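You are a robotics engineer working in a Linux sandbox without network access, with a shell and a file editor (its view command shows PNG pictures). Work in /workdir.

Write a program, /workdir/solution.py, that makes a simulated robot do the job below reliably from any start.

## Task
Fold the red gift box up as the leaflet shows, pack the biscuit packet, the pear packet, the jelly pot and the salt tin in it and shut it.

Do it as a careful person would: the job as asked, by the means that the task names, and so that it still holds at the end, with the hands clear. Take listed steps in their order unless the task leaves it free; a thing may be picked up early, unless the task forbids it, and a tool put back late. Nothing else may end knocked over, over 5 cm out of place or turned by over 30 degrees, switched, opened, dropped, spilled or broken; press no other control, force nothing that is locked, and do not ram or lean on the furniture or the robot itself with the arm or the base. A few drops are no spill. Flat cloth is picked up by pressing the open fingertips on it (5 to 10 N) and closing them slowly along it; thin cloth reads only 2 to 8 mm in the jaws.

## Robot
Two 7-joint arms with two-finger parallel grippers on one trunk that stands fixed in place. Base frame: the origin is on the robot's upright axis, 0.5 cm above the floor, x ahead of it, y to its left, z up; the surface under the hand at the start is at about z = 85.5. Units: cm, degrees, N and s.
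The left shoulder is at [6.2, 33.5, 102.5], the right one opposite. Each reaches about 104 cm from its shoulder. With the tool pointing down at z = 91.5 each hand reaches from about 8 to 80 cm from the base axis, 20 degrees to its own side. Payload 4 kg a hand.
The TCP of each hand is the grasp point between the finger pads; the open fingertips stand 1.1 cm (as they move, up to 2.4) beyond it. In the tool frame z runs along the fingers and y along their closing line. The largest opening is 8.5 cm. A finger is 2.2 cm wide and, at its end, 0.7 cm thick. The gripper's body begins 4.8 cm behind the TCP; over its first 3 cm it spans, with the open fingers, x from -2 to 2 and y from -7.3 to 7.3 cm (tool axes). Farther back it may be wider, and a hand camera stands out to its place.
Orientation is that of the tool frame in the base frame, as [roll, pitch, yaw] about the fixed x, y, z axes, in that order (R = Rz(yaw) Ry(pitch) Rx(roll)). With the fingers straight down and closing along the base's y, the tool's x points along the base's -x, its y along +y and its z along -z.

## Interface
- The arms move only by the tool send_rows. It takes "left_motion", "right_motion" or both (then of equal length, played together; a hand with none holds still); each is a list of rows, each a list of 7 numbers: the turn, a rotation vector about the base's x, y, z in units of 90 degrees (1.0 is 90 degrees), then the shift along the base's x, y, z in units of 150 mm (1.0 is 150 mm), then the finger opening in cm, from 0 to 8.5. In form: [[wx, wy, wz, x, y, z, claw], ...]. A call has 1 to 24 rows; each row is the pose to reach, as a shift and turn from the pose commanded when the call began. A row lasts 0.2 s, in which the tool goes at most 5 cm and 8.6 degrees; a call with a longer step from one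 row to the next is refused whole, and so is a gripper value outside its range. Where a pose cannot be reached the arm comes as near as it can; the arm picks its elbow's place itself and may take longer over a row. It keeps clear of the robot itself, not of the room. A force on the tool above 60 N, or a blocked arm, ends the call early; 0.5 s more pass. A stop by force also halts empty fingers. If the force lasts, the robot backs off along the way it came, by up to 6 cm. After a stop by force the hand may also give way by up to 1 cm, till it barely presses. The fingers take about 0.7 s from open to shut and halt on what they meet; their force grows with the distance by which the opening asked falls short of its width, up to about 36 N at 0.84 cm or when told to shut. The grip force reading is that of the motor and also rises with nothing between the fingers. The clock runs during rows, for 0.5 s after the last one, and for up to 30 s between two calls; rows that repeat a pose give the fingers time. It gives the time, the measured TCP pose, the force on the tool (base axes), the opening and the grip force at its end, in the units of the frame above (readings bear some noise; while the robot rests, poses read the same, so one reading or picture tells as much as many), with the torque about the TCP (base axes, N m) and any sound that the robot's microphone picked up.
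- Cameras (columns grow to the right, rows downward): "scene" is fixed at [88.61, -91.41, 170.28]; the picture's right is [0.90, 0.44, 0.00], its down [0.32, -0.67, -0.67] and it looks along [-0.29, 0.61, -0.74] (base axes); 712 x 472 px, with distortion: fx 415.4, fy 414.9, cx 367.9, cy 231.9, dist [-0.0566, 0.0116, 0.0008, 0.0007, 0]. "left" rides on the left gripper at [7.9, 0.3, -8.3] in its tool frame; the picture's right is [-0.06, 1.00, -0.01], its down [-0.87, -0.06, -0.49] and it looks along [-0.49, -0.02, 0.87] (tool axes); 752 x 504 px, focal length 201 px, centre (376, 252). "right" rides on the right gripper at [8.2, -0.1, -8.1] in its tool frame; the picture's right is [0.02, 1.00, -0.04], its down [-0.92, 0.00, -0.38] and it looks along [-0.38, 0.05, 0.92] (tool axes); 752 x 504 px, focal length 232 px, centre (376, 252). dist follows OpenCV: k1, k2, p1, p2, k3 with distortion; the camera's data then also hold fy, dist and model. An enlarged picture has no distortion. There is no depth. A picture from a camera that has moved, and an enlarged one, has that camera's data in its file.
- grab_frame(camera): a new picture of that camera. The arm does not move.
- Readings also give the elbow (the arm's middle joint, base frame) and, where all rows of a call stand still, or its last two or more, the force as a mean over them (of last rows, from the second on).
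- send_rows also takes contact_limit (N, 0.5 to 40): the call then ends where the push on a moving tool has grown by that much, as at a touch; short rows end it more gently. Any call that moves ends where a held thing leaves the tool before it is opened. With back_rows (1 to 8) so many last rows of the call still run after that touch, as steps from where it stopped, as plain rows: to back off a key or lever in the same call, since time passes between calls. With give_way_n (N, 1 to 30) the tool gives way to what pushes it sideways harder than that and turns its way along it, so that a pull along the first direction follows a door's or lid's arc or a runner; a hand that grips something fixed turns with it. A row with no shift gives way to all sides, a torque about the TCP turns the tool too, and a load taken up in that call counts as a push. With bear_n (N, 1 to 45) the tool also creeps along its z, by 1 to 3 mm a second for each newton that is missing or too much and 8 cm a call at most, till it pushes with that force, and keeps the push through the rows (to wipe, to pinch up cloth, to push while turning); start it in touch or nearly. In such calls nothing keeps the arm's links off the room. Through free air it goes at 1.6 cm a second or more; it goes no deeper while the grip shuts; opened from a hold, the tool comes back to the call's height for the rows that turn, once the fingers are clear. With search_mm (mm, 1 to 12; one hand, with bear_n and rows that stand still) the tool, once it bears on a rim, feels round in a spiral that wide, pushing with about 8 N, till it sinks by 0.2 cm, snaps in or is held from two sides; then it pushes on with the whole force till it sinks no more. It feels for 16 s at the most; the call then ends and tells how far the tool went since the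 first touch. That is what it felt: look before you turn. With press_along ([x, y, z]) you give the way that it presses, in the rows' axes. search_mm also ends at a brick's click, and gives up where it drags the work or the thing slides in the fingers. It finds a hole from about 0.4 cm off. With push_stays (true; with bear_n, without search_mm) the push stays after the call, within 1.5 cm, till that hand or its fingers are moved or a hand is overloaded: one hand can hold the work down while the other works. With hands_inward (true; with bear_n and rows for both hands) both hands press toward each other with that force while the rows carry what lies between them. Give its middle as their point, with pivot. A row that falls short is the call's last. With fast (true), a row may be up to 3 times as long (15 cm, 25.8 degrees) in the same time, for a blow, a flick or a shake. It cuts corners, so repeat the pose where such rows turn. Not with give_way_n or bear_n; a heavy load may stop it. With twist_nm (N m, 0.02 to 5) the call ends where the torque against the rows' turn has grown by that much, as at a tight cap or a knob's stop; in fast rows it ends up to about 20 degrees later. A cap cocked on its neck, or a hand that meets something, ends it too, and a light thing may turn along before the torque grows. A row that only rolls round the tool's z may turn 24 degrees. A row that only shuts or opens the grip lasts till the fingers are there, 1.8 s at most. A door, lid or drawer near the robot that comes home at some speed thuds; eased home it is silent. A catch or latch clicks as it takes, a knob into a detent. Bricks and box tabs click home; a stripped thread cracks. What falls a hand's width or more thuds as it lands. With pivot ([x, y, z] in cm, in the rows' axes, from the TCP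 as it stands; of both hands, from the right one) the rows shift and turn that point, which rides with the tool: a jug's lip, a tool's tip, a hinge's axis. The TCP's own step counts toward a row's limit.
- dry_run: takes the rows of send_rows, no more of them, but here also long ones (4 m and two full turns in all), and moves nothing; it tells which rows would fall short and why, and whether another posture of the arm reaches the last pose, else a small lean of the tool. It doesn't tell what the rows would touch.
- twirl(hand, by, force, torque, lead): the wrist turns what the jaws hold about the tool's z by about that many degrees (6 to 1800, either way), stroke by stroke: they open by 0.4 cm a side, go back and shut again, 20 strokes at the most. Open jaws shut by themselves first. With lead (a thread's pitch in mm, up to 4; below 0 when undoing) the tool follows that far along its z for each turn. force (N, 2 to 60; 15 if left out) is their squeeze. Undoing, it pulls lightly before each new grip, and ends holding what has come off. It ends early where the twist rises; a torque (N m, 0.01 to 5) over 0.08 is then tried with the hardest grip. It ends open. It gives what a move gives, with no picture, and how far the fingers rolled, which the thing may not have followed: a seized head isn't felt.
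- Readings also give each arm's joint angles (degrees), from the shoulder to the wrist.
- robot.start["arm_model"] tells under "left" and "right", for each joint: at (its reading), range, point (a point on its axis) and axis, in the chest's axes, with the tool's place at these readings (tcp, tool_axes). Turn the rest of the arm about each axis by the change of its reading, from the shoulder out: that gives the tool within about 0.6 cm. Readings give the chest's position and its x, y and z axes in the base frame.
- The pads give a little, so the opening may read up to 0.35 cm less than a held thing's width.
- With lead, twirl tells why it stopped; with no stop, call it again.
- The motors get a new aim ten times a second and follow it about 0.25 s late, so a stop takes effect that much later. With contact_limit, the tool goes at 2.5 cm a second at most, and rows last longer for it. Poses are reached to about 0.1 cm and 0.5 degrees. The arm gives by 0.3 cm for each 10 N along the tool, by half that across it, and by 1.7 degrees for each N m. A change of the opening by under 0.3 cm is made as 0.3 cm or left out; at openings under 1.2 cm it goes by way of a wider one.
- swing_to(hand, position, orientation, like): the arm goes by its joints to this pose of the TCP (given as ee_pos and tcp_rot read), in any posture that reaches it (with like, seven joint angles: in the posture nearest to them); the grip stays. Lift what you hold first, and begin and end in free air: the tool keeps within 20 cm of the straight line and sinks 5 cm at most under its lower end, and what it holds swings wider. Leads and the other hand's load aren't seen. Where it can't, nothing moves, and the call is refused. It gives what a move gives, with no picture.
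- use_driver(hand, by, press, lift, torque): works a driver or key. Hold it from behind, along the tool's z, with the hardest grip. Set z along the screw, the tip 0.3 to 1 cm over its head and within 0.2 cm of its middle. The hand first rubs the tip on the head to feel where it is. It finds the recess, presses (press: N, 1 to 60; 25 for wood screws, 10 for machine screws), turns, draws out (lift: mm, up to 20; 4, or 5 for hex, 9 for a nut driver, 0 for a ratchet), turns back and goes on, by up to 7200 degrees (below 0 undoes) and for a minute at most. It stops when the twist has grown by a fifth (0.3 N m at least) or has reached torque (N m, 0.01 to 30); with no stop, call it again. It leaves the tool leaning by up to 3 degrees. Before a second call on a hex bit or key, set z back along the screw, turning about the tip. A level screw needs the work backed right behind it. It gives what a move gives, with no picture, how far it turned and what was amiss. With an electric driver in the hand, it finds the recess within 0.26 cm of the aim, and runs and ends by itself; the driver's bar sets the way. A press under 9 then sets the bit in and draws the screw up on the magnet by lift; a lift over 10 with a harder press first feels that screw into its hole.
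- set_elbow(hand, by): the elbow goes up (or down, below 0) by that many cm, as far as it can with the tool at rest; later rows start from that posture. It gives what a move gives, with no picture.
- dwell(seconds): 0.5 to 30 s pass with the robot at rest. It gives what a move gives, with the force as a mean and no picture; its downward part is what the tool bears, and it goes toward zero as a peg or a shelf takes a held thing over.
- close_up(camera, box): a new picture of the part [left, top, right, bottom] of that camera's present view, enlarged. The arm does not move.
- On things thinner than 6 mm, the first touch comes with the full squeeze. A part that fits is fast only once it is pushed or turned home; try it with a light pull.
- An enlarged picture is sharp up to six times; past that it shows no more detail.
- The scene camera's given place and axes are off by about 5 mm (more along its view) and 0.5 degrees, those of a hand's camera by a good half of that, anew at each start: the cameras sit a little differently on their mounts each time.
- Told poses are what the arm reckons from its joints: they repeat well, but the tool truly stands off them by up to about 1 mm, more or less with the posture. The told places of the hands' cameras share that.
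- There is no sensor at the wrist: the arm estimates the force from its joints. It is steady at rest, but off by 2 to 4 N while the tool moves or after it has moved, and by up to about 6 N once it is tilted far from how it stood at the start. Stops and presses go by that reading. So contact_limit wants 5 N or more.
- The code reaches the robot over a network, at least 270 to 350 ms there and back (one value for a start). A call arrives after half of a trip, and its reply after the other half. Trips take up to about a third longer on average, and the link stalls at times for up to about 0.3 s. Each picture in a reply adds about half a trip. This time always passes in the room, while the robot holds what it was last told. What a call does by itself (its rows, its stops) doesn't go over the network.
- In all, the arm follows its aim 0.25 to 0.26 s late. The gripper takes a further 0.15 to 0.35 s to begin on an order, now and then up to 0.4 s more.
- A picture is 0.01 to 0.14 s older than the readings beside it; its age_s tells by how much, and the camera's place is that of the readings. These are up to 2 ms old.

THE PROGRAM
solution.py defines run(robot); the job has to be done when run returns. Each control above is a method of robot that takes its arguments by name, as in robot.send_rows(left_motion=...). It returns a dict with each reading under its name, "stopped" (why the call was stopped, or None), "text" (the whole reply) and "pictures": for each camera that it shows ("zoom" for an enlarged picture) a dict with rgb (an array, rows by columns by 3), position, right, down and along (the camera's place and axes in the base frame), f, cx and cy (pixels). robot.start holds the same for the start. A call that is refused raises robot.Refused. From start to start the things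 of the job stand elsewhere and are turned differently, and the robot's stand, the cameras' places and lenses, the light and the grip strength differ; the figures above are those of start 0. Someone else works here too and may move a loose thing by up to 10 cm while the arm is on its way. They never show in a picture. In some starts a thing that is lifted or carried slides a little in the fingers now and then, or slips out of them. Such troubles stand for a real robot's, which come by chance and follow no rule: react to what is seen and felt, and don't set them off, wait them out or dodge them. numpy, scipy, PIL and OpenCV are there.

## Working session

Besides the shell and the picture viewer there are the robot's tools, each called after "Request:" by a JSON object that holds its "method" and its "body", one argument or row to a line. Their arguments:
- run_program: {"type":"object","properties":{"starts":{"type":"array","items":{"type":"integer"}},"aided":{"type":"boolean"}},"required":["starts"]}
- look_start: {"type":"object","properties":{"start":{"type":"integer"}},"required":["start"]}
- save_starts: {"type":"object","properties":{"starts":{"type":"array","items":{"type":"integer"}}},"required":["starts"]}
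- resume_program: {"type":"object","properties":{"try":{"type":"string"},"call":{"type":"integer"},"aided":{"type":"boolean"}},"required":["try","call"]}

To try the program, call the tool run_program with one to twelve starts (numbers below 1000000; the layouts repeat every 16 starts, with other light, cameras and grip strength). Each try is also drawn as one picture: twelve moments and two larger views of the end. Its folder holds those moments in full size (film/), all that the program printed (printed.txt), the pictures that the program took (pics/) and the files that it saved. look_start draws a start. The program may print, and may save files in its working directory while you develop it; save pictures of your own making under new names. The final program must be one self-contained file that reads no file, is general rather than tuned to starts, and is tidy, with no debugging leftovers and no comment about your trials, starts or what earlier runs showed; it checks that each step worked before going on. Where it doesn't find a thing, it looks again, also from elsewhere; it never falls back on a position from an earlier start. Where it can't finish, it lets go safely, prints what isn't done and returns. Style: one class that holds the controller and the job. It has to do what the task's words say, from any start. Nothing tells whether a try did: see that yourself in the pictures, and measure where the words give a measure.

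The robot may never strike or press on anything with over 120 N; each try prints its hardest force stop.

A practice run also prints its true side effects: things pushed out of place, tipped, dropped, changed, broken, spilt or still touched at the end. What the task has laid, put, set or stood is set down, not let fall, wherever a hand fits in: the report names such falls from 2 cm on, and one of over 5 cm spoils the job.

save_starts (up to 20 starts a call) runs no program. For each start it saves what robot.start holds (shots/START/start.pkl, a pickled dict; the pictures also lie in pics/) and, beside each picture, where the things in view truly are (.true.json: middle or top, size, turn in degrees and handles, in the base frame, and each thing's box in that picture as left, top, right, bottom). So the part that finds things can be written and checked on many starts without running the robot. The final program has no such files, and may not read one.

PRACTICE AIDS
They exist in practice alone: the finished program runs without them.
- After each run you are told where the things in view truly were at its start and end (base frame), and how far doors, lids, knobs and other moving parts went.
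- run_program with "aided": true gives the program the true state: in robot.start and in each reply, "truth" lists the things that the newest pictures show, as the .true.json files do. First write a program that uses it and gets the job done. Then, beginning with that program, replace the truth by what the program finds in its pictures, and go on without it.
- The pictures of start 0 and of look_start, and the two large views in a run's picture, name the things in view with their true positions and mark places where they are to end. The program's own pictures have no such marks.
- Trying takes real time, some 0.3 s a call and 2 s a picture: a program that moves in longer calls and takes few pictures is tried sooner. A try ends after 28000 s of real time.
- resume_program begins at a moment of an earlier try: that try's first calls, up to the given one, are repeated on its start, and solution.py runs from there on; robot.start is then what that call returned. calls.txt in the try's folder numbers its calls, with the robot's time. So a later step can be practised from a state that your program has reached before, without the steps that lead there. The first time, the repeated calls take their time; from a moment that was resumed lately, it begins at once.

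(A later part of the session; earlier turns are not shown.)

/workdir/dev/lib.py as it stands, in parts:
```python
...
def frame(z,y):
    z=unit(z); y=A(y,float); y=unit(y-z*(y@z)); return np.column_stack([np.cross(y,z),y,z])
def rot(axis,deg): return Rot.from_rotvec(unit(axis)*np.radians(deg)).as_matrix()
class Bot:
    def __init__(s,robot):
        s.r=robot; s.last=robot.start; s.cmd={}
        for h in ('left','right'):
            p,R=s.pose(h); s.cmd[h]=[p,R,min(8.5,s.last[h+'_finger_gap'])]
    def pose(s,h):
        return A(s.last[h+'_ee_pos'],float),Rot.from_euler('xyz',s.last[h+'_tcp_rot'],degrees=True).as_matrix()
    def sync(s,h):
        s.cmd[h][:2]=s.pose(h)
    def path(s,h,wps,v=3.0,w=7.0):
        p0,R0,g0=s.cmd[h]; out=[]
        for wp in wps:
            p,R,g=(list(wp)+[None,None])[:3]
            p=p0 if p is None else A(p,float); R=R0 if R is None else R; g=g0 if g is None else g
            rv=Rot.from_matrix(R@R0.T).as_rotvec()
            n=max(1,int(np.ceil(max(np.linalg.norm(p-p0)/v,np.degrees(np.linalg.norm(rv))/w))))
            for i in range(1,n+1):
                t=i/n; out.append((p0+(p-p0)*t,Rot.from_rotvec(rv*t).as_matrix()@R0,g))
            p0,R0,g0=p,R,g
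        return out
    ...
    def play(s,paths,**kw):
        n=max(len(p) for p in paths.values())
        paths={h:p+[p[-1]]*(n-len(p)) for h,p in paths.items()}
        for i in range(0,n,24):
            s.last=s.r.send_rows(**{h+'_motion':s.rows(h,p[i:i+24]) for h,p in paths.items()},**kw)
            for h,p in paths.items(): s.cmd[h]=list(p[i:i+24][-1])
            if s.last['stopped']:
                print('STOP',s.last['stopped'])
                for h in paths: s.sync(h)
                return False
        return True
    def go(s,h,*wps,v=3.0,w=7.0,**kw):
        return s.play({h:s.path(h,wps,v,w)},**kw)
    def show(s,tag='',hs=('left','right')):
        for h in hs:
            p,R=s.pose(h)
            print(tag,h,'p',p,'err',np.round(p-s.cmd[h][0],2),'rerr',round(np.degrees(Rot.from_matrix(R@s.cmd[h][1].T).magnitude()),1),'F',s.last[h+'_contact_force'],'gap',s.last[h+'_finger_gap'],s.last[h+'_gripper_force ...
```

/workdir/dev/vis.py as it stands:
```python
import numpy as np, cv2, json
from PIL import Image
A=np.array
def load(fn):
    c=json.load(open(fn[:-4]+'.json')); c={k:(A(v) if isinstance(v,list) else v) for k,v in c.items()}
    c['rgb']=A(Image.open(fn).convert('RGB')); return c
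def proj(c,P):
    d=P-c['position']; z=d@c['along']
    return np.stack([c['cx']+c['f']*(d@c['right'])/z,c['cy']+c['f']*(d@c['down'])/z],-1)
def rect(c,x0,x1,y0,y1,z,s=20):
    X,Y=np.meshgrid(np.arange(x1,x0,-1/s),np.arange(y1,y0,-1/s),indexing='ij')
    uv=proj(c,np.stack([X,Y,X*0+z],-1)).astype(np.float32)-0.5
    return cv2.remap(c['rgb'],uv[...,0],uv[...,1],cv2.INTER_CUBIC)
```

View /workdir/pics/m.png

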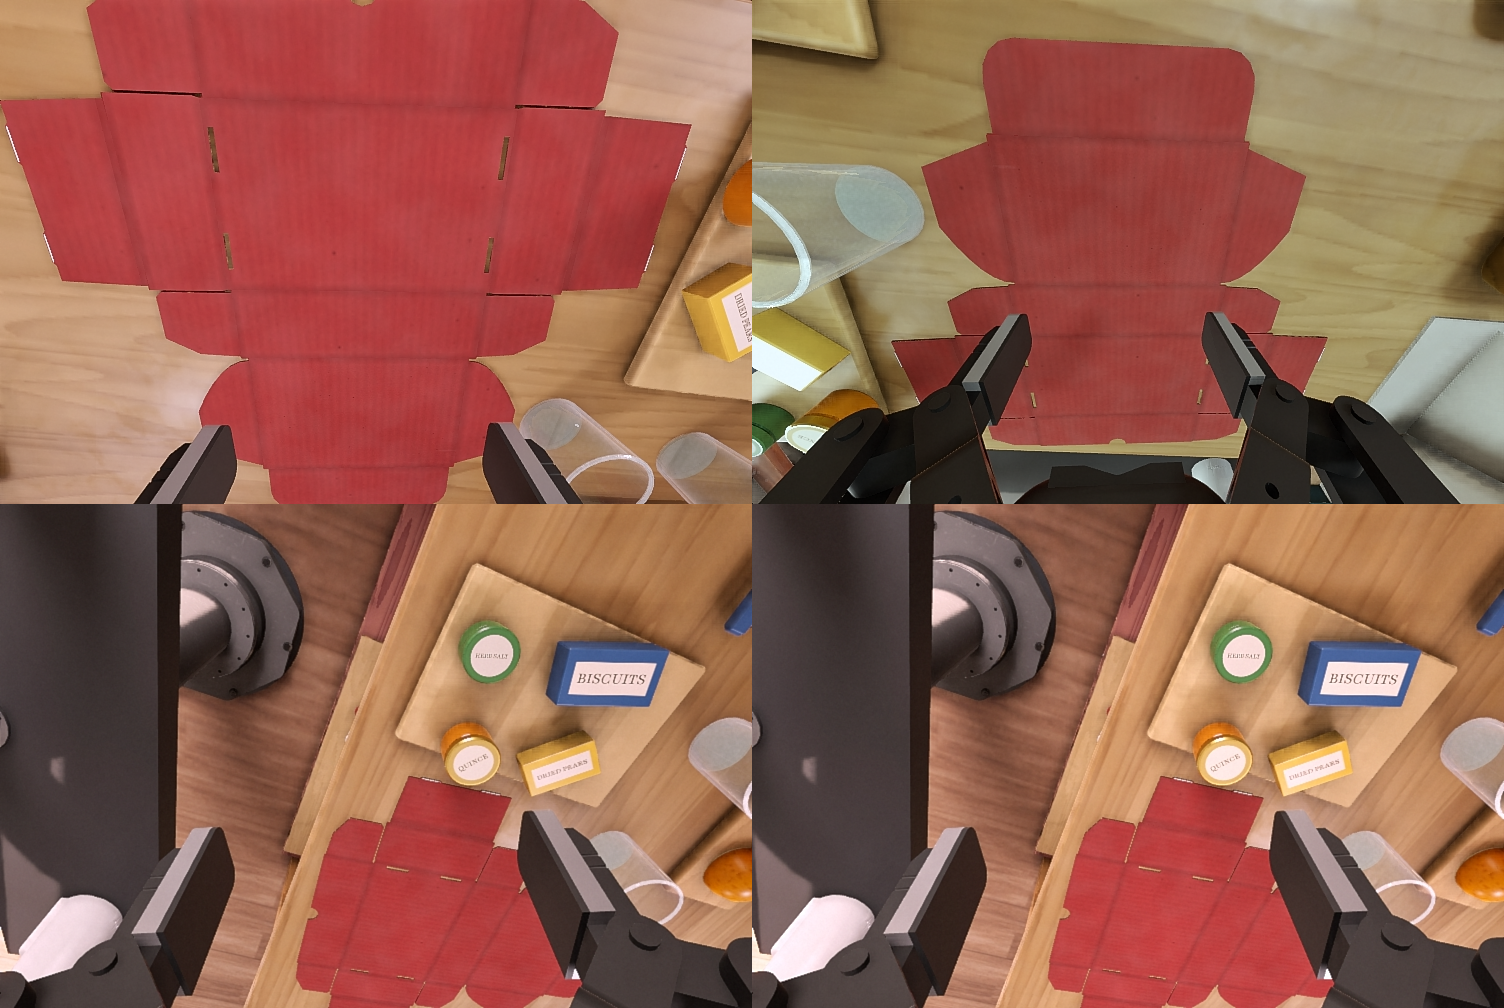

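```bash
cd /workdir; cat > dev/e1.py <<'E'
def run(robot):
    b=Bot(robot)
    D=frame([0,0,-1],[0,1,0])
    D2=frame([0,0,-1],[1,0,0])
    Lh=frame([0,-1,0],[1,0,0])
    b.go('right',([45,-15,116],D))
    b.go('left',([45,18,122],D2))
    b.last=robot.swing_to(hand='left',position=[45,5,110],orientation=list(Rot.from_matrix(frame([0,-1,0.0],[-1,0,0])).as_euler('xyz',degrees=True)))
    b.sync('left')
    b.show()
    for R,g in ((D,8.5),(D2,8.5),(D2,4),(D2,0),(D,0)):
        b.go('right',(None,R,g)); b.go('right',(None,R,g))
        r=robot.close_up(camera='left',box=[196,20,556,261])
E
cat dev/lib.py dev/e1.py > solution.py
```

```text
(no output)
```

Request:
{"method": "run_program", "body": {
  "starts": [0],
  "aided": true
}}

```text
start 0: the program ran to its end; ended at 33 s after 18 calls; force stops 0; side effects: none; picture: runs/005_start0/film.png
truly, at the start (base frame, cm): red gift box middle [51.0, -11.0, 85.6], turned -90.0 degrees; biscuit packet middle [57.9, 25.7, 88.0], turned 13.0 degrees; red gift box inside top [51.4, -11.0, 85.7], turned -90.0 degrees; pear packet middle [58.0, 16.9, 87.9], turned 37.0 degrees; jelly pot middle [49.5, 16.2, 88.5], turned 45.0 degrees; salt tin middle [47.8, 25.2, 88.0], turned 12.0 degrees; red gift box front wall middle [42.0, -11.0, 85.6], turned to 0.0 degrees (shut 90.0, open 0.0); red gift box left front ear middle [42.2, 1.6, 85.6], turned to -0.0 degrees (shut 90.0, open 0.0); red gift box right front ear middle [42.1, -23.5, 85.6], turned to -0.0 degrees (shut 90.0, open 0.0); red gift box left outer wall middle [51.1, 2.0, 85.6], turned to 0.0 degrees (shut 90.0, open 0.0); red gift box right outer wall middle [50.9, -24.0, 85.6], turned to 0.0 degrees (shut 90.0, open 0.0); red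 gift box left wall top middle [51.1, 5.1, 85.6], turned to 0.0 degrees (shut 90.0, open 0.0); red gift box right wall top middle [50.9, -27.1, 85.6], turned to 0.0 degrees (shut 90.0, open 0.0); red gift box left inner wall middle [51.1, 8.2, 85.6], turned to 0.0 degrees (shut 90.0, open 0.0); red gift box back wall middle [60.0, -11.1, 85.6], turned to -0.0 degrees (shut 90.0, open 0.0); red gift box right inner wall middle [50.9, -30.2, 85.6], turned to 0.0 degrees (shut 90.0, open 0.0)
truly, at the end (base frame, cm): red gift box middle [51.0, -11.0, 85.6], turned -90.0 degrees; biscuit packet middle [57.9, 25.7, 88.0], turned 13.0 degrees; red gift box inside top [51.4, -11.0, 85.7], turned -90.0 degrees; pear packet middle [58.0, 16.9, 87.9], turned 37.0 degrees; jelly pot middle [49.5, 16.2, 88.5], turned 45.0 degrees; salt tin middle [47.8, 25.2, 88.0], turned 12.0 degrees; red gift box left front ear middle [42.2, 1.6, 85.6], turned to -0.0 degrees (shut 90.0, open 0.0); red gift box left wall top middle [51.1, 5.1, 85.6], turned to 0.0 degrees (shut 90.0, open 0.0); red gift box left outer wall middle [51.1, 2.0, 85.6], turned to 0.0 degrees (shut 90.0, open 0.0); red gift box left inner wall middle [51.1, 8.2, 85.6], turned to 0.0 degrees (shut 90.0, open 0.0); red gift box left back ear middle [59.9, 1.5, 85.6], turned to 0.0 degrees (shut 90.0, open 0.0); red gift box front wall middle [42.0, -11.0, 85.6], turned to 0.0 degrees (shut 90.0, open 0.0); serving board middle [55.1, 21.7, 86.1], turned -98.0 degrees; red gift box right front ear middle [42.1, -23.5, 85.6], turned to -0.0 degrees (shut 90.0, open 0.0); red gift box right outer wall middle [50.9, -24.0, 85.6], turned to 0.0 degrees (shut 90.0, open 0.0); juice glass middle [69.9, 6.8, 89.6], turned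 114.0 degrees
truly, parts that move: red gift box front wall turns from 90 (shut) to 0 (open) degrees: 0 at the start, 0 to 0 on the way, 0 at the end; red gift box left front ear turns from 90 (shut) to 0 (open) degrees: -0 at the start, -0 to -0 on the way, -0 at the end; red gift box right front ear turns from 90 (shut) to 0 (open) degrees: -0 at the start, -0 to -0 on the way, -0 at the end; red gift box left outer wall turns from 90 (shut) to 0 (open) degrees: 0 at the start, 0 to 0 on the way, 0 at the end; red gift box right outer wall turns from 90 (shut) to 0 (open) degrees: 0 at the start, 0 to 0 on the way, 0 at the end; red gift box left wall top turns from 90 (shut) to 0 (open) degrees: 0 at the start, 0 to 0 on the way, 0 at the end; red gift box right wall top turns from 90 (shut) to 0 (open) degrees: 0 at the start, 0 to 0 on the way, 0 at the end; red gift box left inner wall turns from 90 (shut) to 0 (open) degrees: 0 at the start, 0 to 0 on the way, 0 at the end
<frozen runpy>:88: UserWarning: Gimbal lock detected. Setting third angle to zero since it is not possible to uniquely determine all angles.
 left p [ 45.     4.96 110.03] err [0. 0. 0.] rerr 0.0 F [5.6, 3.4, 3.6] gap 8.53 0.1 q [128.3, -68.9, 97.9, 117.7, -43.7, 32.1, 122.0]
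 right p [ 45.02 -15.   115.94] err [ 0.02  0.   -0.06] rerr 0.1 F [-0.1, -1.1, 0.9] gap 8.53 0.1 q [26.4, 16.2, 2.7, 66.5, -0.8, 97.3, 156.0]
```

```bash
cd /workdir; python3 -c "
import sys; sys.path.insert(0,'dev')
from vis import *
import glob
f=sorted(glob.glob('runs/005_start0/pics/*zoom.png'))
out=[]
for k in (1,2,3,4):
    c=load(f[k]); s=24
    Z,X=np.meshgrid(np.arange(136,112,-1/s),np.arange(33,55,1/s),indexing='ij')
    uv=proj(c,np.stack([X,X*0-15,Z],-1)).astype(np.float32)-0.5
    a=cv2.remap(c['rgb'],uv[...,0],uv[...,1],cv2.INTER_CUBIC)
    a=(255*(a/255.)**0.6).astype(np.uint8)
    for i in range(0,24,2):
        cv2.putText(a,str(i-12),(i*24,14),0,0.4,(255,0,0)); cv2.putText(a,str(i-20),(0,i*24),0,0.4,(255,0,0))
        for j in range(0,24,2): cv2.circle(a,(i*24,j*24),1,(255,0,0),-1)
    out.append(a)
Image.fromarray(np.vstack([np.hstack(out[:2]),np.hstack(out[2:])])).save('pics/m.png')
"
```

```text
(no output)
```

View /workdir/pics/m.png

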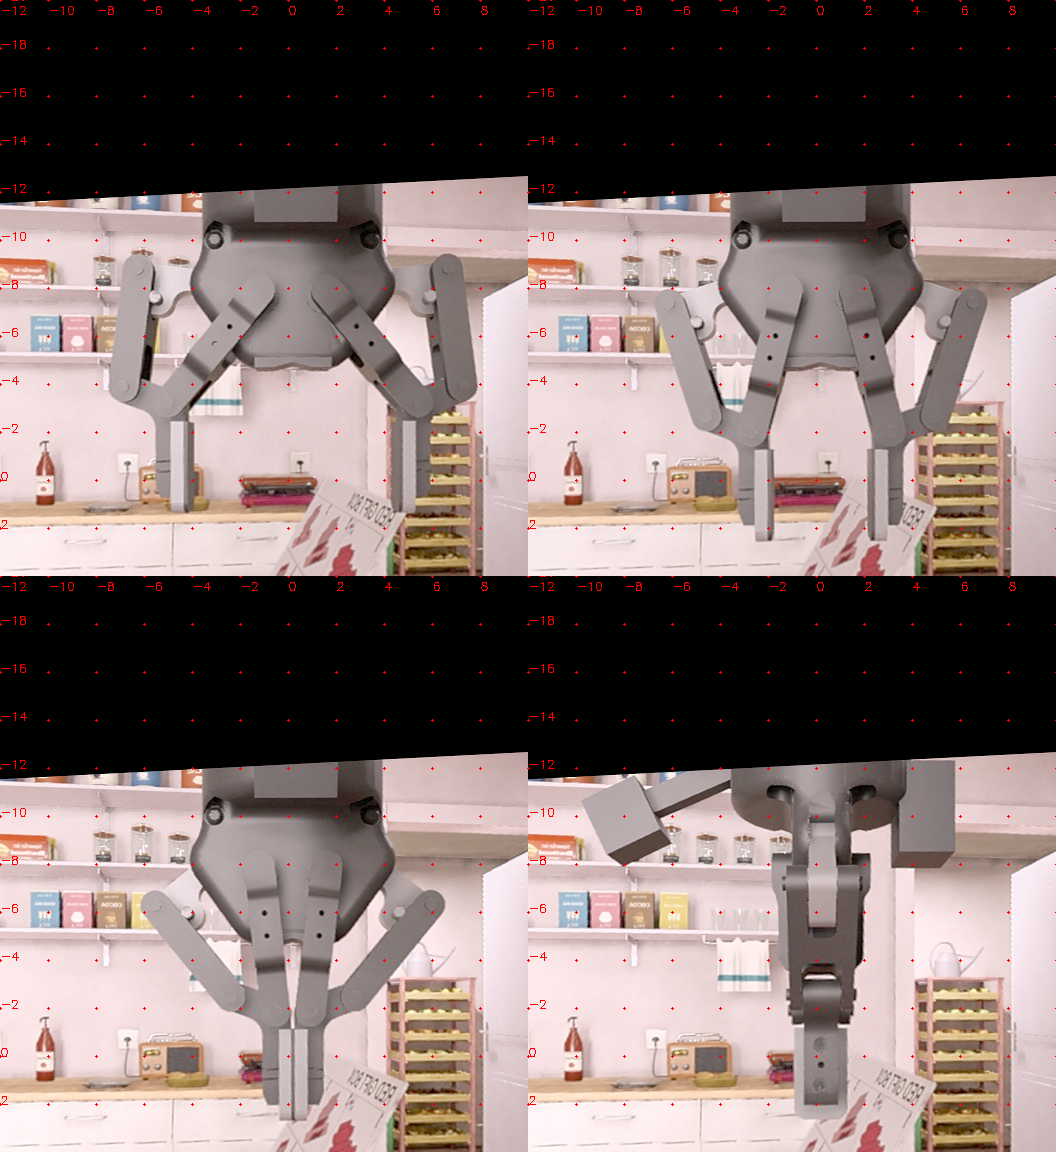

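```bash
cd /workdir; cat >> dev/lib.py <<'E'
SH={'front wall':'FW','back wall':'BW','left front ear':'LFE','right front ear':'RFE','left back ear':'LBE','right back ear':'RBE','left outer wall':'LO','right outer wall':'RO','left wall top':'LT','right wall top':'RT','left inner wall':'LI','right inner wall':'RI','lid':'LID','tuck flap':'TF','left lid wing':'LW','right lid wing':'RW'}
def tr(r,tag=''):
    o={};bx=''
    for t in r.get('truth',[]):
        if t['name']=='red gift box': bx=(t['centre'],t['yaw'],t['tilt'])
        elif t['name'][13:] in SH: o[SH[t['name'][13:]]]=t['now']
    print(tag,bx,' '.join(f'{k}={o[k]:g}' for k in SH.values() if k in o))
def fo(b,h): return f"{h[0]} {b.last[h+'_ee_pos']} F{b.last[h+'_contact_force']}"
E
cat > dev/e1.py <<'E'
def run(robot):
    b=Bot(robot)
    D=frame([0,0,-1],[0,1,0])
    D2=frame([0,0,-1],[1,0,0])
    Lh=rot([1,0,0],-20)@D2
    b.go('left',([45,15,110],D2),([52,-3,90],Lh,0))
    b.go('left',([52,-3,87],),contact_limit=6); print(b.last['text']); b.show('',['left'])
    b.go('right',([37,-18,100],D,0),([37,-18,89],D))
    b.go('right',([37,-18,87],),v=0.1,contact_limit=5); b.show('',['right'])
    z=b.pose('right')[0][2]+b.last['right_contact_force'][2]*0.03
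    print('z',z)
    b.go('right',([37,-18,z],)); tr(b.last,fo(b,'right'))
    for x in (37.8,38.0,38.1,38.2,38.3):
        b.go('right',([x,-18,z],)); tr(b.last,fo(b,'right'))
        if b.last['right_contact_force'][0]<-4: break
    r=44.85-(x+1.1)
    for a in (5,10,20,30,45,60):
        t=np.radians(a)
        b.go('right',([44.85-1.1-r*np.cos(t),-18,z+r*np.sin(t)],),v=0.3); tr(b.last,fo(b,'right'))
    b.go('right',([36,-18,z+5],)); tr(b.last,fo(b,'right'))
    tr(robot.dwell(seconds=5))
    tr(robot.grab_frame(camera='right'))
E
cat dev/lib.py dev/e1.py > solution.py
```

```text
(no output)
```

Request:
{"method": "run_program", "body": {
  "starts": [0],
  "aided": true
}}

```text
start 0: the program ran to its end; ended at 36 s after 19 calls; force stops 0; side effects: none; picture: runs/006_start0/film.png
truly, at the start (base frame, cm): red gift box middle [51.0, -11.0, 85.6], turned -90.0 degrees; biscuit packet middle [57.9, 25.7, 88.0], turned 13.0 degrees; red gift box inside top [51.4, -11.0, 85.7], turned -90.0 degrees; pear packet middle [58.0, 16.9, 87.9], turned 37.0 degrees; jelly pot middle [49.5, 16.2, 88.5], turned 45.0 degrees; salt tin middle [47.8, 25.2, 88.0], turned 12.0 degrees; red gift box front wall middle [42.0, -11.0, 85.6], turned to 0.0 degrees (shut 90.0, open 0.0); red gift box left front ear middle [42.2, 1.6, 85.6], turned to -0.0 degrees (shut 90.0, open 0.0); red gift box right front ear middle [42.1, -23.5, 85.6], turned to -0.0 degrees (shut 90.0, open 0.0); red gift box left outer wall middle [51.1, 2.0, 85.6], turned to 0.0 degrees (shut 90.0, open 0.0); red gift box right outer wall middle [50.9, -24.0, 85.6], turned to 0.0 degrees (shut 90.0, open 0.0); red gift box left wall top middle [51.1, 5.1, 85.6], turned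 to 0.0 degrees (shut 90.0, open 0.0); red gift box right wall top middle [50.9, -27.1, 85.6], turned to 0.0 degrees (shut 90.0, open 0.0); red gift box left inner wall middle [51.1, 8.2, 85.6], turned to 0.0 degrees (shut 90.0, open 0.0); red gift box back wall middle [60.0, -11.1, 85.6], turned to -0.0 degrees (shut 90.0, open 0.0); red gift box right inner wall middle [50.9, -30.2, 85.6], turned to 0.0 degrees (shut 90.0, open 0.0)
truly, at the end (base frame, cm): red gift box middle [51.3, -11.0, 85.6], turned -90.0 degrees; biscuit packet middle [57.9, 25.7, 88.0], turned 13.0 degrees; red gift box inside top [51.7, -11.0, 85.7], turned -90.0 degrees; pear packet middle [58.0, 16.9, 87.9], turned 37.0 degrees; jelly pot middle [49.5, 16.2, 88.5], turned 45.0 degrees; salt tin middle [47.8, 25.2, 88.0], turned 12.0 degrees; red gift box right front ear middle [42.4, -23.6, 85.6], turned to 0.0 degrees (shut 90.0, open 0.0); red gift box front wall middle [42.3, -11.0, 85.6], turned to -0.0 degrees (shut 90.0, open 0.0); red gift box right outer wall middle [51.3, -24.0, 85.6], turned to -0.0 degrees (shut 90.0, open 0.0); red gift box right wall top middle [51.3, -27.1, 85.6], turned to -0.0 degrees (shut 90.0, open 0.0); red gift box right inner wall middle [51.3, -30.2, 85.6], turned to -0.0 degrees (shut 90.0, open 0.0); red gift box left front ear middle [42.4, 1.5, 85.6], turned to 0.0 degrees (shut 90.0, open 0.0); red gift box left inner wall middle [51.2, 8.2, 85.6], turned to -0.0 degrees (shut 90.0, open 0.0); red gift box right back ear middle [60.1, -23.5, 85.6], turned to 0.0 degrees (shut 90.0, open 0.0); serving board middle [55.1, 21.7, 86.1], turned -98.0 degrees; red gift box left outer wall middle [51.2, 2.0, 85.6], turned to 0.0 degrees (shut 90.0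, open 0.0)
truly, parts that move: red gift box front wall turns from 90 (shut) to 0 (open) degrees: 0 at the start, 0 to 0 on the way, -0 at the end; red gift box left front ear turns from 90 (shut) to 0 (open) degrees: -0 at the start, -0 to -0 on the way, 0 at the end; red gift box right front ear turns from 90 (shut) to 0 (open) degrees: -0 at the start, -0 to -0 on the way, 0 at the end; red gift box left outer wall turns from 90 (shut) to 0 (open) degrees: 0 at the start, 0 to 0 on the way, 0 at the end; red gift box right outer wall turns from 90 (shut) to 0 (open) degrees: 0 at the start, 0 to 0 on the way, -0 at the end; red gift box left wall top turns from 90 (shut) to 0 (open) degrees: 0 at the start, 0 to 0 on the way, 0 at the end; red gift box right wall top turns from 90 (shut) to 0 (open) degrees: 0 at the start, 0 to 0 on the way, -0 at the end; red gift box left inner wall turns from 90 (shut) to 0 (open) degrees: 0 at the start, 0 to 0 on the way, -0 at the end
s allow a turn about the tool's z of: [0.0, -360.0]
chest position: [0.0, -0.0, 102.47]
chest axes: [[1.0, 0.0, 0.0], [0.0, 1.0, 0.0], [0.0, 0.0, 1.0]]
 left p [ 42.89  15.55 108.21] err [-9.11 18.55 21.21] rerr 24.5 F [-0.5, -0.7, -0.6] gap 0.0 26.9 q [-16.1, 56.4, -113.5, 83.2, 56.3, 113.2, 174.4]
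STOP stopped in row 14 (right hand): the force on the tool changed by as much as was asked; the commanded pose now lies on the row's line, as far along as the tool got
 right p [ 37.   -17.95  87.91] err [0. 0. 0.] rerr 0.0 F [-1.2, 0.5, 3.1] gap 0.0 29.1 q [27.9, 18.8, 2.9, 119.5, -1.5, 41.9, 156.0]
z 88.003
r [37.07, -18.07, 88.03] F[-0.7, 0.5, 1.7] ([51.0, -11.0, 85.6], -90.0, 0) FW=0 BW=-0 LFE=-0 RFE=-0 RBE=0 LO=0 RO=0 RT=0 LI=0 RI=0
r [37.83, -18.05, 87.99] F[-0.4, -0.1, 1.2] ([51.0, -11.0, 85.6], -90.0, 0) FW=0 BW=-0 LFE=-0 RFE=-0 RBE=0 LO=0 RO=0 RT=0 LI=0 RI=0
r [38.04, -18.07, 88.04] F[0.0, 0.0, 1.2] ([51.0, -11.0, 85.6], -90.0, 0) FW=-0 BW=-0 LFE=0 RFE=0 RBE=0 LO=0 RO=0 RT=0 LI=0 RI=0
r [38.21, -18.03, 88.02] F[1.1, 0.1, 0.0] ([51.2, -11.0, 85.6], -90.0, 0) FW=-0 BW=-0 LFE=0 RFE=0 RBE=0 LO=0 RO=0 RT=-0 LI=-0 RI=-0
r [38.19, -18.02, 88.02] F[1.0, 0.1, -0.1] ([51.2, -11.0, 85.6], -90.0, 0) FW=-0 BW=-0 LFE=0 RFE=0 RBE=0 LO=0 RO=0 RT=-0 LI=-0 RI=-0
r [38.27, -18.0, 88.06] F[1.2, 0.2, 0.1] ([51.3, -11.0, 85.6], -90.0, 0) FW=-0 BW=0 LFE=0 RFE=0 RBE=0 LO=0 RO=-0 RT=-0 LI=-0 RI=-0
r [38.37, -18.06, 88.52] F[1.2, 0.6, 0.4] ([51.3, -11.0, 85.6], -90.0, 0) FW=-0 BW=0 LFE=0 RFE=0 RBE=0 LO=0 RO=-0 RT=-0 LI=-0 RI=-0
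r [38.38, -18.05, 88.96] F[0.1, 0.8, 0.1] ([51.3, -11.0, 85.6], -90.0, 0) FW=-0 BW=0 LFE=0 RFE=0 RBE=0 LO=0 RO=-0 RT=-0 LI=-0 RI=-0
r [38.72, -18.04, 89.91] F[-0.5, -0.6, -1.0] ([51.3, -11.0, 85.6], -90.0, 0) FW=-0 BW=0 LFE=0 RFE=0 RBE=0 LO=0 RO=-0 RT=-0 LI=-0 RI=-0
r [39.11, -17.98, 90.71] F[0.4, 0.0, -0.1] ([51.3, -11.0, 85.6], -90.0, 0) FW=-0 BW=0 LFE=0 RFE=0 RBE=0 LO=0 RO=-0 RT=-0 LI=-0 RI=-0
r [39.97, -18.05, 91.86] F[-0.2, 1.2, -0.5] ([51.3, -11.0, 85.6], -90.0, 0) FW=-0 BW=0 LFE=0 RFE=0 RBE=0 LO=0 RO=-0 RT=-0 LI=-0 RI=-0
r [41.08, -18.03, 92.77] F[-0.3, 0.1, -0.9] ([51.3, -11.0, 85.6], -90.0, 0) FW=-0 BW=0 LFE=0 RFE=0 RBE=0 LO=0 RO=-0 RT=-0 LI=-0 RI=-0
r [36.02, -18.05, 92.99] F[1.7, -0.2, 1.8] ([51.3, -11.0, 85.6], -90.0, 0) FW=-0 LFE=0 RFE=0 RBE=0 LO=0 RO=-0 RT=-0 LI=-0 RI=-0
 ([51.3, -11.0, 85.6], -90.0, 0) FW=-0 LFE=0 RFE=0 RBE=0 LO=0 RO=-0 RT=-0 LI=-0 RI=-0
 ([51.3, -11.0, 85.6], -90.0, 0) FW=-0 LFE=0 RFE=0 RBE=0 LO=0 RO=-0 RT=-0 LI=-0 RI=-0
```

```bash
cd /workdir; cat > last <<'E'
#!/bin/bash
ls -d /workdir/runs/* | tail -${1:-1} | head -1
E
chmod +x last; cat $(./last)/printed.txt
```

```text
clock: 5.9
left_ee_pos: [42.89, 15.55, 108.21]
left_tcp_rot: [180.0, 0.1, 104.3]
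left_contact_force: [-0.5, -0.7, -0.6]
left_wrist_torque: [0.04, -0.01, -0.03]
left_finger_gap: 0.0
left_gripper_force: 26.9
left_joint angles: [-16.1, 56.4, -113.5, 83.2, 56.3, 113.2, 174.4]
left_elbow: [39.01, 43.99, 126.2]
right_ee_pos: [36.28, -9.93, 115.63]
right_tcp_rot: [180.0, 0.0, 179.9]
right_contact_force: [-0.4, 0.6, 0.7]
right_wrist_torque: [-0.08, 0.01, -0.08]
right_finger_gap: 8.53
right_gripper_force: 0.1
right_joint angles: [36.4, 9.2, -0.8, 76.1, 0.1, 94.6, 142.7]
right_elbow: [11.71, -29.38, 144.0]
left joints allow a turn about the tool's z of: [0.0, -360.0]
chest position: [0.0, -0.0, 102.47]
chest axes: [[1.0, 0.0, 0.0], [0.0, 1.0, 0.0], [0.0, 0.0, 1.0]]
 left p [ 42.89  15.55 108.21] err [-9.11 18.55 21.21] rerr 24.5 F [-0.5, -0.7, -0.6] gap 0.0 26.9 q [-16.1, 56.4, -113.5, 83.2, 56.3, 113.2, 174.4]
STOP stopped in row 14 (right hand): the force on the tool changed by as much as was asked; the commanded pose now lies on the row's line, as far along as the tool got
 right p [ 37.   -17.95  87.91] err [0. 0. 0.] rerr 0.0 F [-1.2, 0.5, 3.1] gap 0.0 29.1 q [27.9, 18.8, 2.9, 119.5, -1.5, 41.9, 156.0]
z 88.003
r [37.07, -18.07, 88.03] F[-0.7, 0.5, 1.7] ([51.0, -11.0, 85.6], -90.0, 0) FW=0 BW=-0 LFE=-0 RFE=-0 RBE=0 LO=0 RO=0 RT=0 LI=0 RI=0
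r [37.83, -18.05, 87.99] F[-0.4, -0.1, 1.2] ([51.0, -11.0, 85.6], -90.0, 0) FW=0 BW=-0 LFE=-0 RFE=-0 RBE=0 LO=0 RO=0 RT=0 LI=0 RI=0
r [38.04, -18.07, 88.04] F[0.0, 0.0, 1.2] ([51.0, -11.0, 85.6], -90.0, 0) FW=-0 BW=-0 LFE=0 RFE=0 RBE=0 LO=0 RO=0 RT=0 LI=0 RI=0
r [38.21, -18.03, 88.02] F[1.1, 0.1, 0.0] ([51.2, -11.0, 85.6], -90.0, 0) FW=-0 BW=-0 LFE=0 RFE=0 RBE=0 LO=0 RO=0 RT=-0 LI=-0 RI=-0
r [38.19, -18.02, 88.02] F[1.0, 0.1, -0.1] ([51.2, -11.0, 85.6], -90.0, 0) FW=-0 BW=-0 LFE=0 RFE=0 RBE=0 LO=0 RO=0 RT=-0 LI=-0 RI=-0
r [38.27, -18.0, 88.06] F[1.2, 0.2, 0.1] ([51.3, -11.0, 85.6], -90.0, 0) FW=-0 BW=0 LFE=0 RFE=0 RBE=0 LO=0 RO=-0 RT=-0 LI=-0 RI=-0
r [38.37, -18.06, 88.52] F[1.2, 0.6, 0.4] ([51.3, -11.0, 85.6], -90.0, 0) FW=-0 BW=0 LFE=0 RFE=0 RBE=0 LO=0 RO=-0 RT=-0 LI=-0 RI=-0
r [38.38, -18.05, 88.96] F[0.1, 0.8, 0.1] ([51.3, -11.0, 85.6], -90.0, 0) FW=-0 BW=0 LFE=0 RFE=0 RBE=0 LO=0 RO=-0 RT=-0 LI=-0 RI=-0
r [38.72, -18.04, 89.91] F[-0.5, -0.6, -1.0] ([51.3, -11.0, 85.6], -90.0, 0) FW=-0 BW=0 LFE=0 RFE=0 RBE=0 LO=0 RO=-0 RT=-0 LI=-0 RI=-0
r [39.11, -17.98, 90.71] F[0.4, 0.0, -0.1] ([51.3, -11.0, 85.6], -90.0, 0) FW=-0 BW=0 LFE=0 RFE=0 RBE=0 LO=0 RO=-0 RT=-0 LI=-0 RI=-0
r [39.97, -18.05, 91.86] F[-0.2, 1.2, -0.5] ([51.3, -11.0, 85.6], -90.0, 0) FW=-0 BW=0 LFE=0 RFE=0 RBE=0 LO=0 RO=-0 RT=-0 LI=-0 RI=-0
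r [41.08, -18.03, 92.77] F[-0.3, 0.1, -0.9] ([51.3, -11.0, 85.6], -90.0, 0) FW=-0 BW=0 LFE=0 RFE=0 RBE=0 LO=0 RO=-0 RT=-0 LI=-0 RI=-0
r [36.02, -18.05, 92.99] F[1.7, -0.2, 1.8] ([51.3, -11.0, 85.6], -90.0, 0) FW=-0 LFE=0 RFE=0 RBE=0 LO=0 RO=-0 RT=-0 LI=-0 RI=-0
 ([51.3, -11.0, 85.6], -90.0, 0) FW=-0 LFE=0 RFE=0 RBE=0 LO=0 RO=-0 RT=-0 LI=-0 RI=-0
 ([51.3, -11.0, 85.6], -90.0, 0) FW=-0 LFE=0 RFE=0 RBE=0 LO=0 RO=-0 RT=-0 LI=-0 RI=-0
```

```bash
cd /workdir; python3 - <<'E'
s=open('dev/lib.py').read()
s=s.replace('''class Bot:''','''DOWN=np.diag([1.,-1,-1])
def tool(yaw,lean=0,toward=0):
    t=np.radians(toward)
    return rot([-np.sin(t),np.cos(t),0],lean)@rot([0,0,1],yaw)@DOWN
def split(h,p,R):
    up=-R[:,2]; ax=np.cross([0,0,1],up); n=np.linalg.norm(ax)
    lean=ax/max(n,1e-9)*np.arctan2(n,up[2])
    x=Rot.from_rotvec(-lean).apply(R[:,0])
    w=p+30*up
    az=np.degrees(np.arctan2(w[1]-(33.5 if h=='left' else -33.5),w[0]-6))
    yaw=(np.degrees(np.arctan2(x[1],x[0]))-az+180)%360-180+az
    return lean,yaw
def join(lean,yaw): return Rot.from_rotvec(lean).as_matrix()@rot([0,0,1],yaw)@DOWN
class Bot:''')
s=s.replace('''            rv=Rot.from_matrix(R@R0.T).as_rotvec()
            n=max(1,int(np.ceil(max(np.linalg.norm(p-p0)/v,np.degrees(np.linalg.norm(rv))/w))))''','''            l0,y0=split(h,p0,R0); l1,y1=split(h,p,R)
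            n=max(1,int(np.ceil(max(np.linalg.norm(p-p0)/v,(np.degrees(np.linalg.norm(l1-l0))+abs(y1-y0))/w))))''')
s=s.replace("Rot.from_rotvec(rv*t).as_matrix()@R0,g))","join(l0+(l1-l0)*t,y0+(y1-y0)*t),g))")
s=s.replace("""            if s.last['stopped']:
                print('STOP',s.last['stopped'])""","""            for l in s.last['text'].split('\\n'):
                if not l.startswith(('left_','right_','clock','chest')) and 'joints allow' not in l: print('  !',l[:150])
            if s.last['stopped']:""")
open('dev/lib.py','w').write(s)
s=open('dev/e1.py').read()
s=s.replace("print(b.last['text']); ","")
open('dev/e1.py','w').write(s)
E
cat dev/lib.py dev/e1.py > solution.py
```

```text
(no output)
```

Request:
{"method": "run_program", "body": {
  "starts": [0],
  "aided": true
}}

```text
start 0: the program ran to its end; ended at 44 s after 21 calls; force stops 0; side effects: gift box is still touched; picture: runs/007_start0/film.png
truly, at the start (base frame, cm): red gift box middle [51.0, -11.0, 85.6], turned -90.0 degrees; biscuit packet middle [57.9, 25.7, 88.0], turned 13.0 degrees; red gift box inside top [51.4, -11.0, 85.7], turned -90.0 degrees; pear packet middle [58.0, 16.9, 87.9], turned 37.0 degrees; jelly pot middle [49.5, 16.2, 88.5], turned 45.0 degrees; salt tin middle [47.8, 25.2, 88.0], turned 12.0 degrees; red gift box front wall middle [42.0, -11.0, 85.6], turned to 0.0 degrees (shut 90.0, open 0.0); red gift box left front ear middle [42.2, 1.6, 85.6], turned to -0.0 degrees (shut 90.0, open 0.0); red gift box right front ear middle [42.1, -23.5, 85.6], turned to -0.0 degrees (shut 90.0, open 0.0); red gift box left outer wall middle [51.1, 2.0, 85.6], turned to 0.0 degrees (shut 90.0, open 0.0); red gift box right outer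 wall middle [50.9, -24.0, 85.6], turned to 0.0 degrees (shut 90.0, open 0.0); red gift box left wall top middle [51.1, 5.1, 85.6], turned to 0.0 degrees (shut 90.0, open 0.0); red gift box right wall top middle [50.9, -27.1, 85.6], turned to 0.0 degrees (shut 90.0, open 0.0); red gift box left inner wall middle [51.1, 8.2, 85.6], turned to 0.0 degrees (shut 90.0, open 0.0); red gift box back wall middle [60.0, -11.1, 85.6], turned to -0.0 degrees (shut 90.0, open 0.0); red gift box right inner wall middle [50.9, -30.2, 85.6], turned to 0.0 degrees (shut 90.0, open 0.0)
truly, at the end (base frame, cm): red gift box middle [51.3, -11.0, 85.6], turned -90.0 degrees; biscuit packet middle [57.9, 25.7, 88.0], turned 13.0 degrees; red gift box inside top [51.7, -11.0, 85.7], turned -90.0 degrees; pear packet middle [58.0, 16.9, 87.9], turned 37.0 degrees; jelly pot middle [49.5, 16.2, 88.5], turned 45.0 degrees; salt tin middle [47.8, 25.2, 88.0], turned 12.0 degrees; red gift box left outer wall middle [51.3, 2.0, 85.6], turned to 0.0 degrees (shut 90.0, open 0.0); red gift box left wall top middle [51.2, 5.1, 85.6], turned to -0.0 degrees (shut 90.0, open 0.0); red gift box left back ear middle [60.1, 1.6, 85.6], turned to 0.0 degrees (shut 90.0, open 0.0); red gift box left front ear middle [42.4, 1.5, 85.6], turned to 0.0 degrees (shut 90.0, open 0.0); red gift box right front ear middle [42.6, -23.6, 85.6], turned to 0.0 degrees (shut 90.0, open 0.0); red gift box left inner wall middle [51.2, 8.2, 85.6], turned to -0.0 degrees (shut 90.0, open 0.0); red gift box back wall middle [60.3, -11.0, 85.6], turned to -0.0 degrees (shut 90.0, open 0.0); red gift box front wall middle [42.4, -11.1, 85.6], turned to 0.0 degrees (shut 90.0, open 0.0); red gift box left lid wing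 middle [69.4, 0.5, 85.6], turned to 0.0 degrees (shut 90.0, open 0.0); red gift box right outer wall middle [51.4, -24.0, 85.6], turned to -0.0 degrees (shut 90.0, open 0.0)
truly, parts that move: red gift box front wall turns from 90 (shut) to 0 (open) degrees: 0 at the start, 0 to 0 on the way, 0 at the end; red gift box left front ear turns from 90 (shut) to 0 (open) degrees: -0 at the start, -0 to -0 on the way, 0 at the end; red gift box right front ear turns from 90 (shut) to 0 (open) degrees: -0 at the start, -0 to -0 on the way, 0 at the end; red gift box left outer wall turns from 90 (shut) to 0 (open) degrees: 0 at the start, 0 to 0 on the way, 0 at the end; red gift box right outer wall turns from 90 (shut) to 0 (open) degrees: 0 at the start, 0 to 0 on the way, -0 at the end; red gift box left wall top turns from 90 (shut) to 0 (open) degrees: 0 at the start, 0 to 0 on the way, -0 at the end; red gift box right wall top turns from 90 (shut) to 0 (open) degrees: 0 at the start, 0 to 0 on the way, 0 at the end; red gift box left inner wall turns from 90 (shut) to 0 (open) degrees: 0 at the start, 0 to 0 on the way, -0 at the end
  ! stopped in row 1 (left hand): the force on the tool changed by as much as was asked; the commanded pose now lies on the row's line, as far along as th
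 left p [52.   -2.94 88.29] err [0. 0. 0.] rerr 0.0 F [0.9, 1.5, 1.4] gap 0.0 25.9 q [32.2, 39.1, 5.9, 85.3, -28.6, 49.6, -100.3]
  ! stopped in row 13 (right hand): the force on the tool changed by as much as was asked; the commanded pose now lies on the row's line, as far along as 
 right p [ 36.98 -18.    87.91] err [0. 0. 0.] rerr 0.0 F [0.4, 1.1, 0.9] gap 0.0 28.5 q [27.8, 18.7, 2.9, 119.6, -1.5, 41.8, 156.2]
z 87.937
r [37.0, -18.0, 87.91] F[0.4, 1.0, 0.9] ([51.0, -11.0, 85.6], -90.0, 0) FW=0 BW=-0 LFE=0 RFE=0 LBE=0 LO=0 RO=-0 LT=-0 RT=0 LI=-0
r [37.81, -17.98, 87.9] F[-0.2, -0.2, -0.3] ([51.0, -11.0, 85.6], -90.0, 0) FW=0 BW=-0 LFE=0 RFE=0 LBE=0 LO=0 RO=-0 LT=-0 RT=0 LI=-0
r [38.06, -17.98, 87.89] F[-0.4, -0.6, 0.8] ([51.1, -11.0, 85.6], -90.0, 0) FW=0 BW=-0 LFE=0 RFE=0 LBE=0 LO=0 RO=0 LT=-0 RT=0 LI=-0
r [38.22, -18.04, 87.92] F[0.1, 0.1, 0.3] ([51.2, -11.0, 85.6], -90.0, 0) FW=0 BW=-0 LFE=0 RFE=0 LBE=0 LO=0 RO=0 LT=-0 RT=0 LI=-0
r [38.26, -18.01, 87.92] F[0.7, 0.2, 0.0] ([51.2, -11.0, 85.6], -90.0, 0) FW=0 BW=-0 LFE=0 RFE=0 LBE=0 LO=0 RO=-0 LT=-0 RT=0 LI=-0
r [38.28, -18.0, 87.91] F[0.8, 0.1, -0.1] ([51.2, -11.0, 85.6], -90.0, 0) FW=0 BW=-0 LFE=0 RFE=0 LBE=0 LO=0 RO=0 LT=-0 RT=-0 LI=-0
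r [38.39, -17.96, 88.4] F[0.3, 0.2, -0.6] ([51.3, -11.0, 85.6], -90.0, 0) FW=0 BW=-0 LFE=0 RFE=0 LBE=0 LO=0 RO=0 LT=-0 RT=-0 LI=-0
r [38.37, -17.96, 88.9] F[-0.3, 0.8, 0.2] ([51.3, -11.0, 85.6], -90.0, 0) FW=0 BW=-0 LFE=0 RFE=0 LBE=0 LO=0 RO=0 LT=-0 RT=-0 LI=-0
r [38.74, -18.01, 89.81] F[-1.2, 0.0, -0.8] ([51.3, -11.0, 85.6], -90.0, 0) FW=0 BW=-0 LFE=0 RFE=0 LBE=0 LO=0 RO=0 LT=-0 RT=-0 LI=-0
r [39.07, -17.98, 90.66] F[-0.6, 0.0, -0.2] ([51.3, -11.0, 85.6], -90.0, 0) FW=0 BW=-0 LFE=0 RFE=0 LBE=0 LO=0 RO=0 LT=-0 RT=-0 LI=-0
r [39.93, -18.03, 91.75] F[0.5, -0.3, 0.5] ([51.3, -11.0, 85.6], -90.0, 0) FW=0 BW=-0 LFE=0 RFE=0 LBE=0 LO=0 RO=0 LT=-0 RT=-0 LI=-0
r [41.09, -18.04, 92.61] F[-0.4, 0.2, 0.8] ([51.3, -11.0, 85.6], -90.0, 0) FW=0 BW=-0 LFE=0 RFE=0 LBE=0 LO=0 RO=-0 LT=-0 RT=0 LI=-0
r [35.97, -18.03, 92.9] F[1.0, -0.1, 0.3] ([51.3, -11.0, 85.6], -90.0, 0) FW=0 BW=-0 LFE=0 RFE=0 LBE=0 LO=0 RO=0 LT=-0 LI=-0 LW=0
 ([51.3, -11.0, 85.6], -90.0, 0) FW=0 BW=-0 LFE=0 RFE=0 LBE=0 LO=0 RO=0 LT=-0 LI=-0 LW=0
 ([51.3, -11.0, 85.6], -90.0, 0) FW=0 BW=-0 LFE=0 RFE=0 LBE=0 LO=0 RO=-0 LT=-0 LI=-0 LW=0
```

```bash
cd /workdir; head -12 $(./last)/calls.txt; cat > dev/e1.py <<'E'
def run(robot):
    b=Bot(robot)
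    print(fo(b,'left'),fo(b,'right'))
    b.go('left',(b.cmd['left'][0]+[0,0,-0.35],)); print(fo(b,'left'))
    z=87.91
    for x in (37.8,38.0,38.1,38.2,38.3):
        b.go('right',([x,-18,z],)); tr(b.last,fo(b,'right'))
        if b.last['right_contact_force'][0]<-4: break
    r=44.85-(x+1.1)
    for a in (5,10,20,30,45,60):
        t=np.radians(a)
        b.go('right',([44.85-1.1-r*np.cos(t),-18,z+r*np.sin(t)],),v=0.3); tr(b.last,fo(b,'right'))
    b.go('right',([36,-18,z+5],)); tr(b.last,fo(b,'right'))
    tr(robot.dwell(seconds=5))
    tr(robot.grab_frame(camera='right'))
E
cat dev/lib.py dev/e1.py > solution.py
```

```text
1 5.5 s send_rows
2 11.2 s send_rows
3 12.4 s send_rows
4 14.3 s send_rows
5 17.1 s send_rows
6 20.5 s send_rows
7 21.6 s send_rows
8 22.6 s send_rows
9 23.6 s send_rows
10 24.7 s send_rows
11 25.7 s send_rows
12 26.8 s send_rows
```

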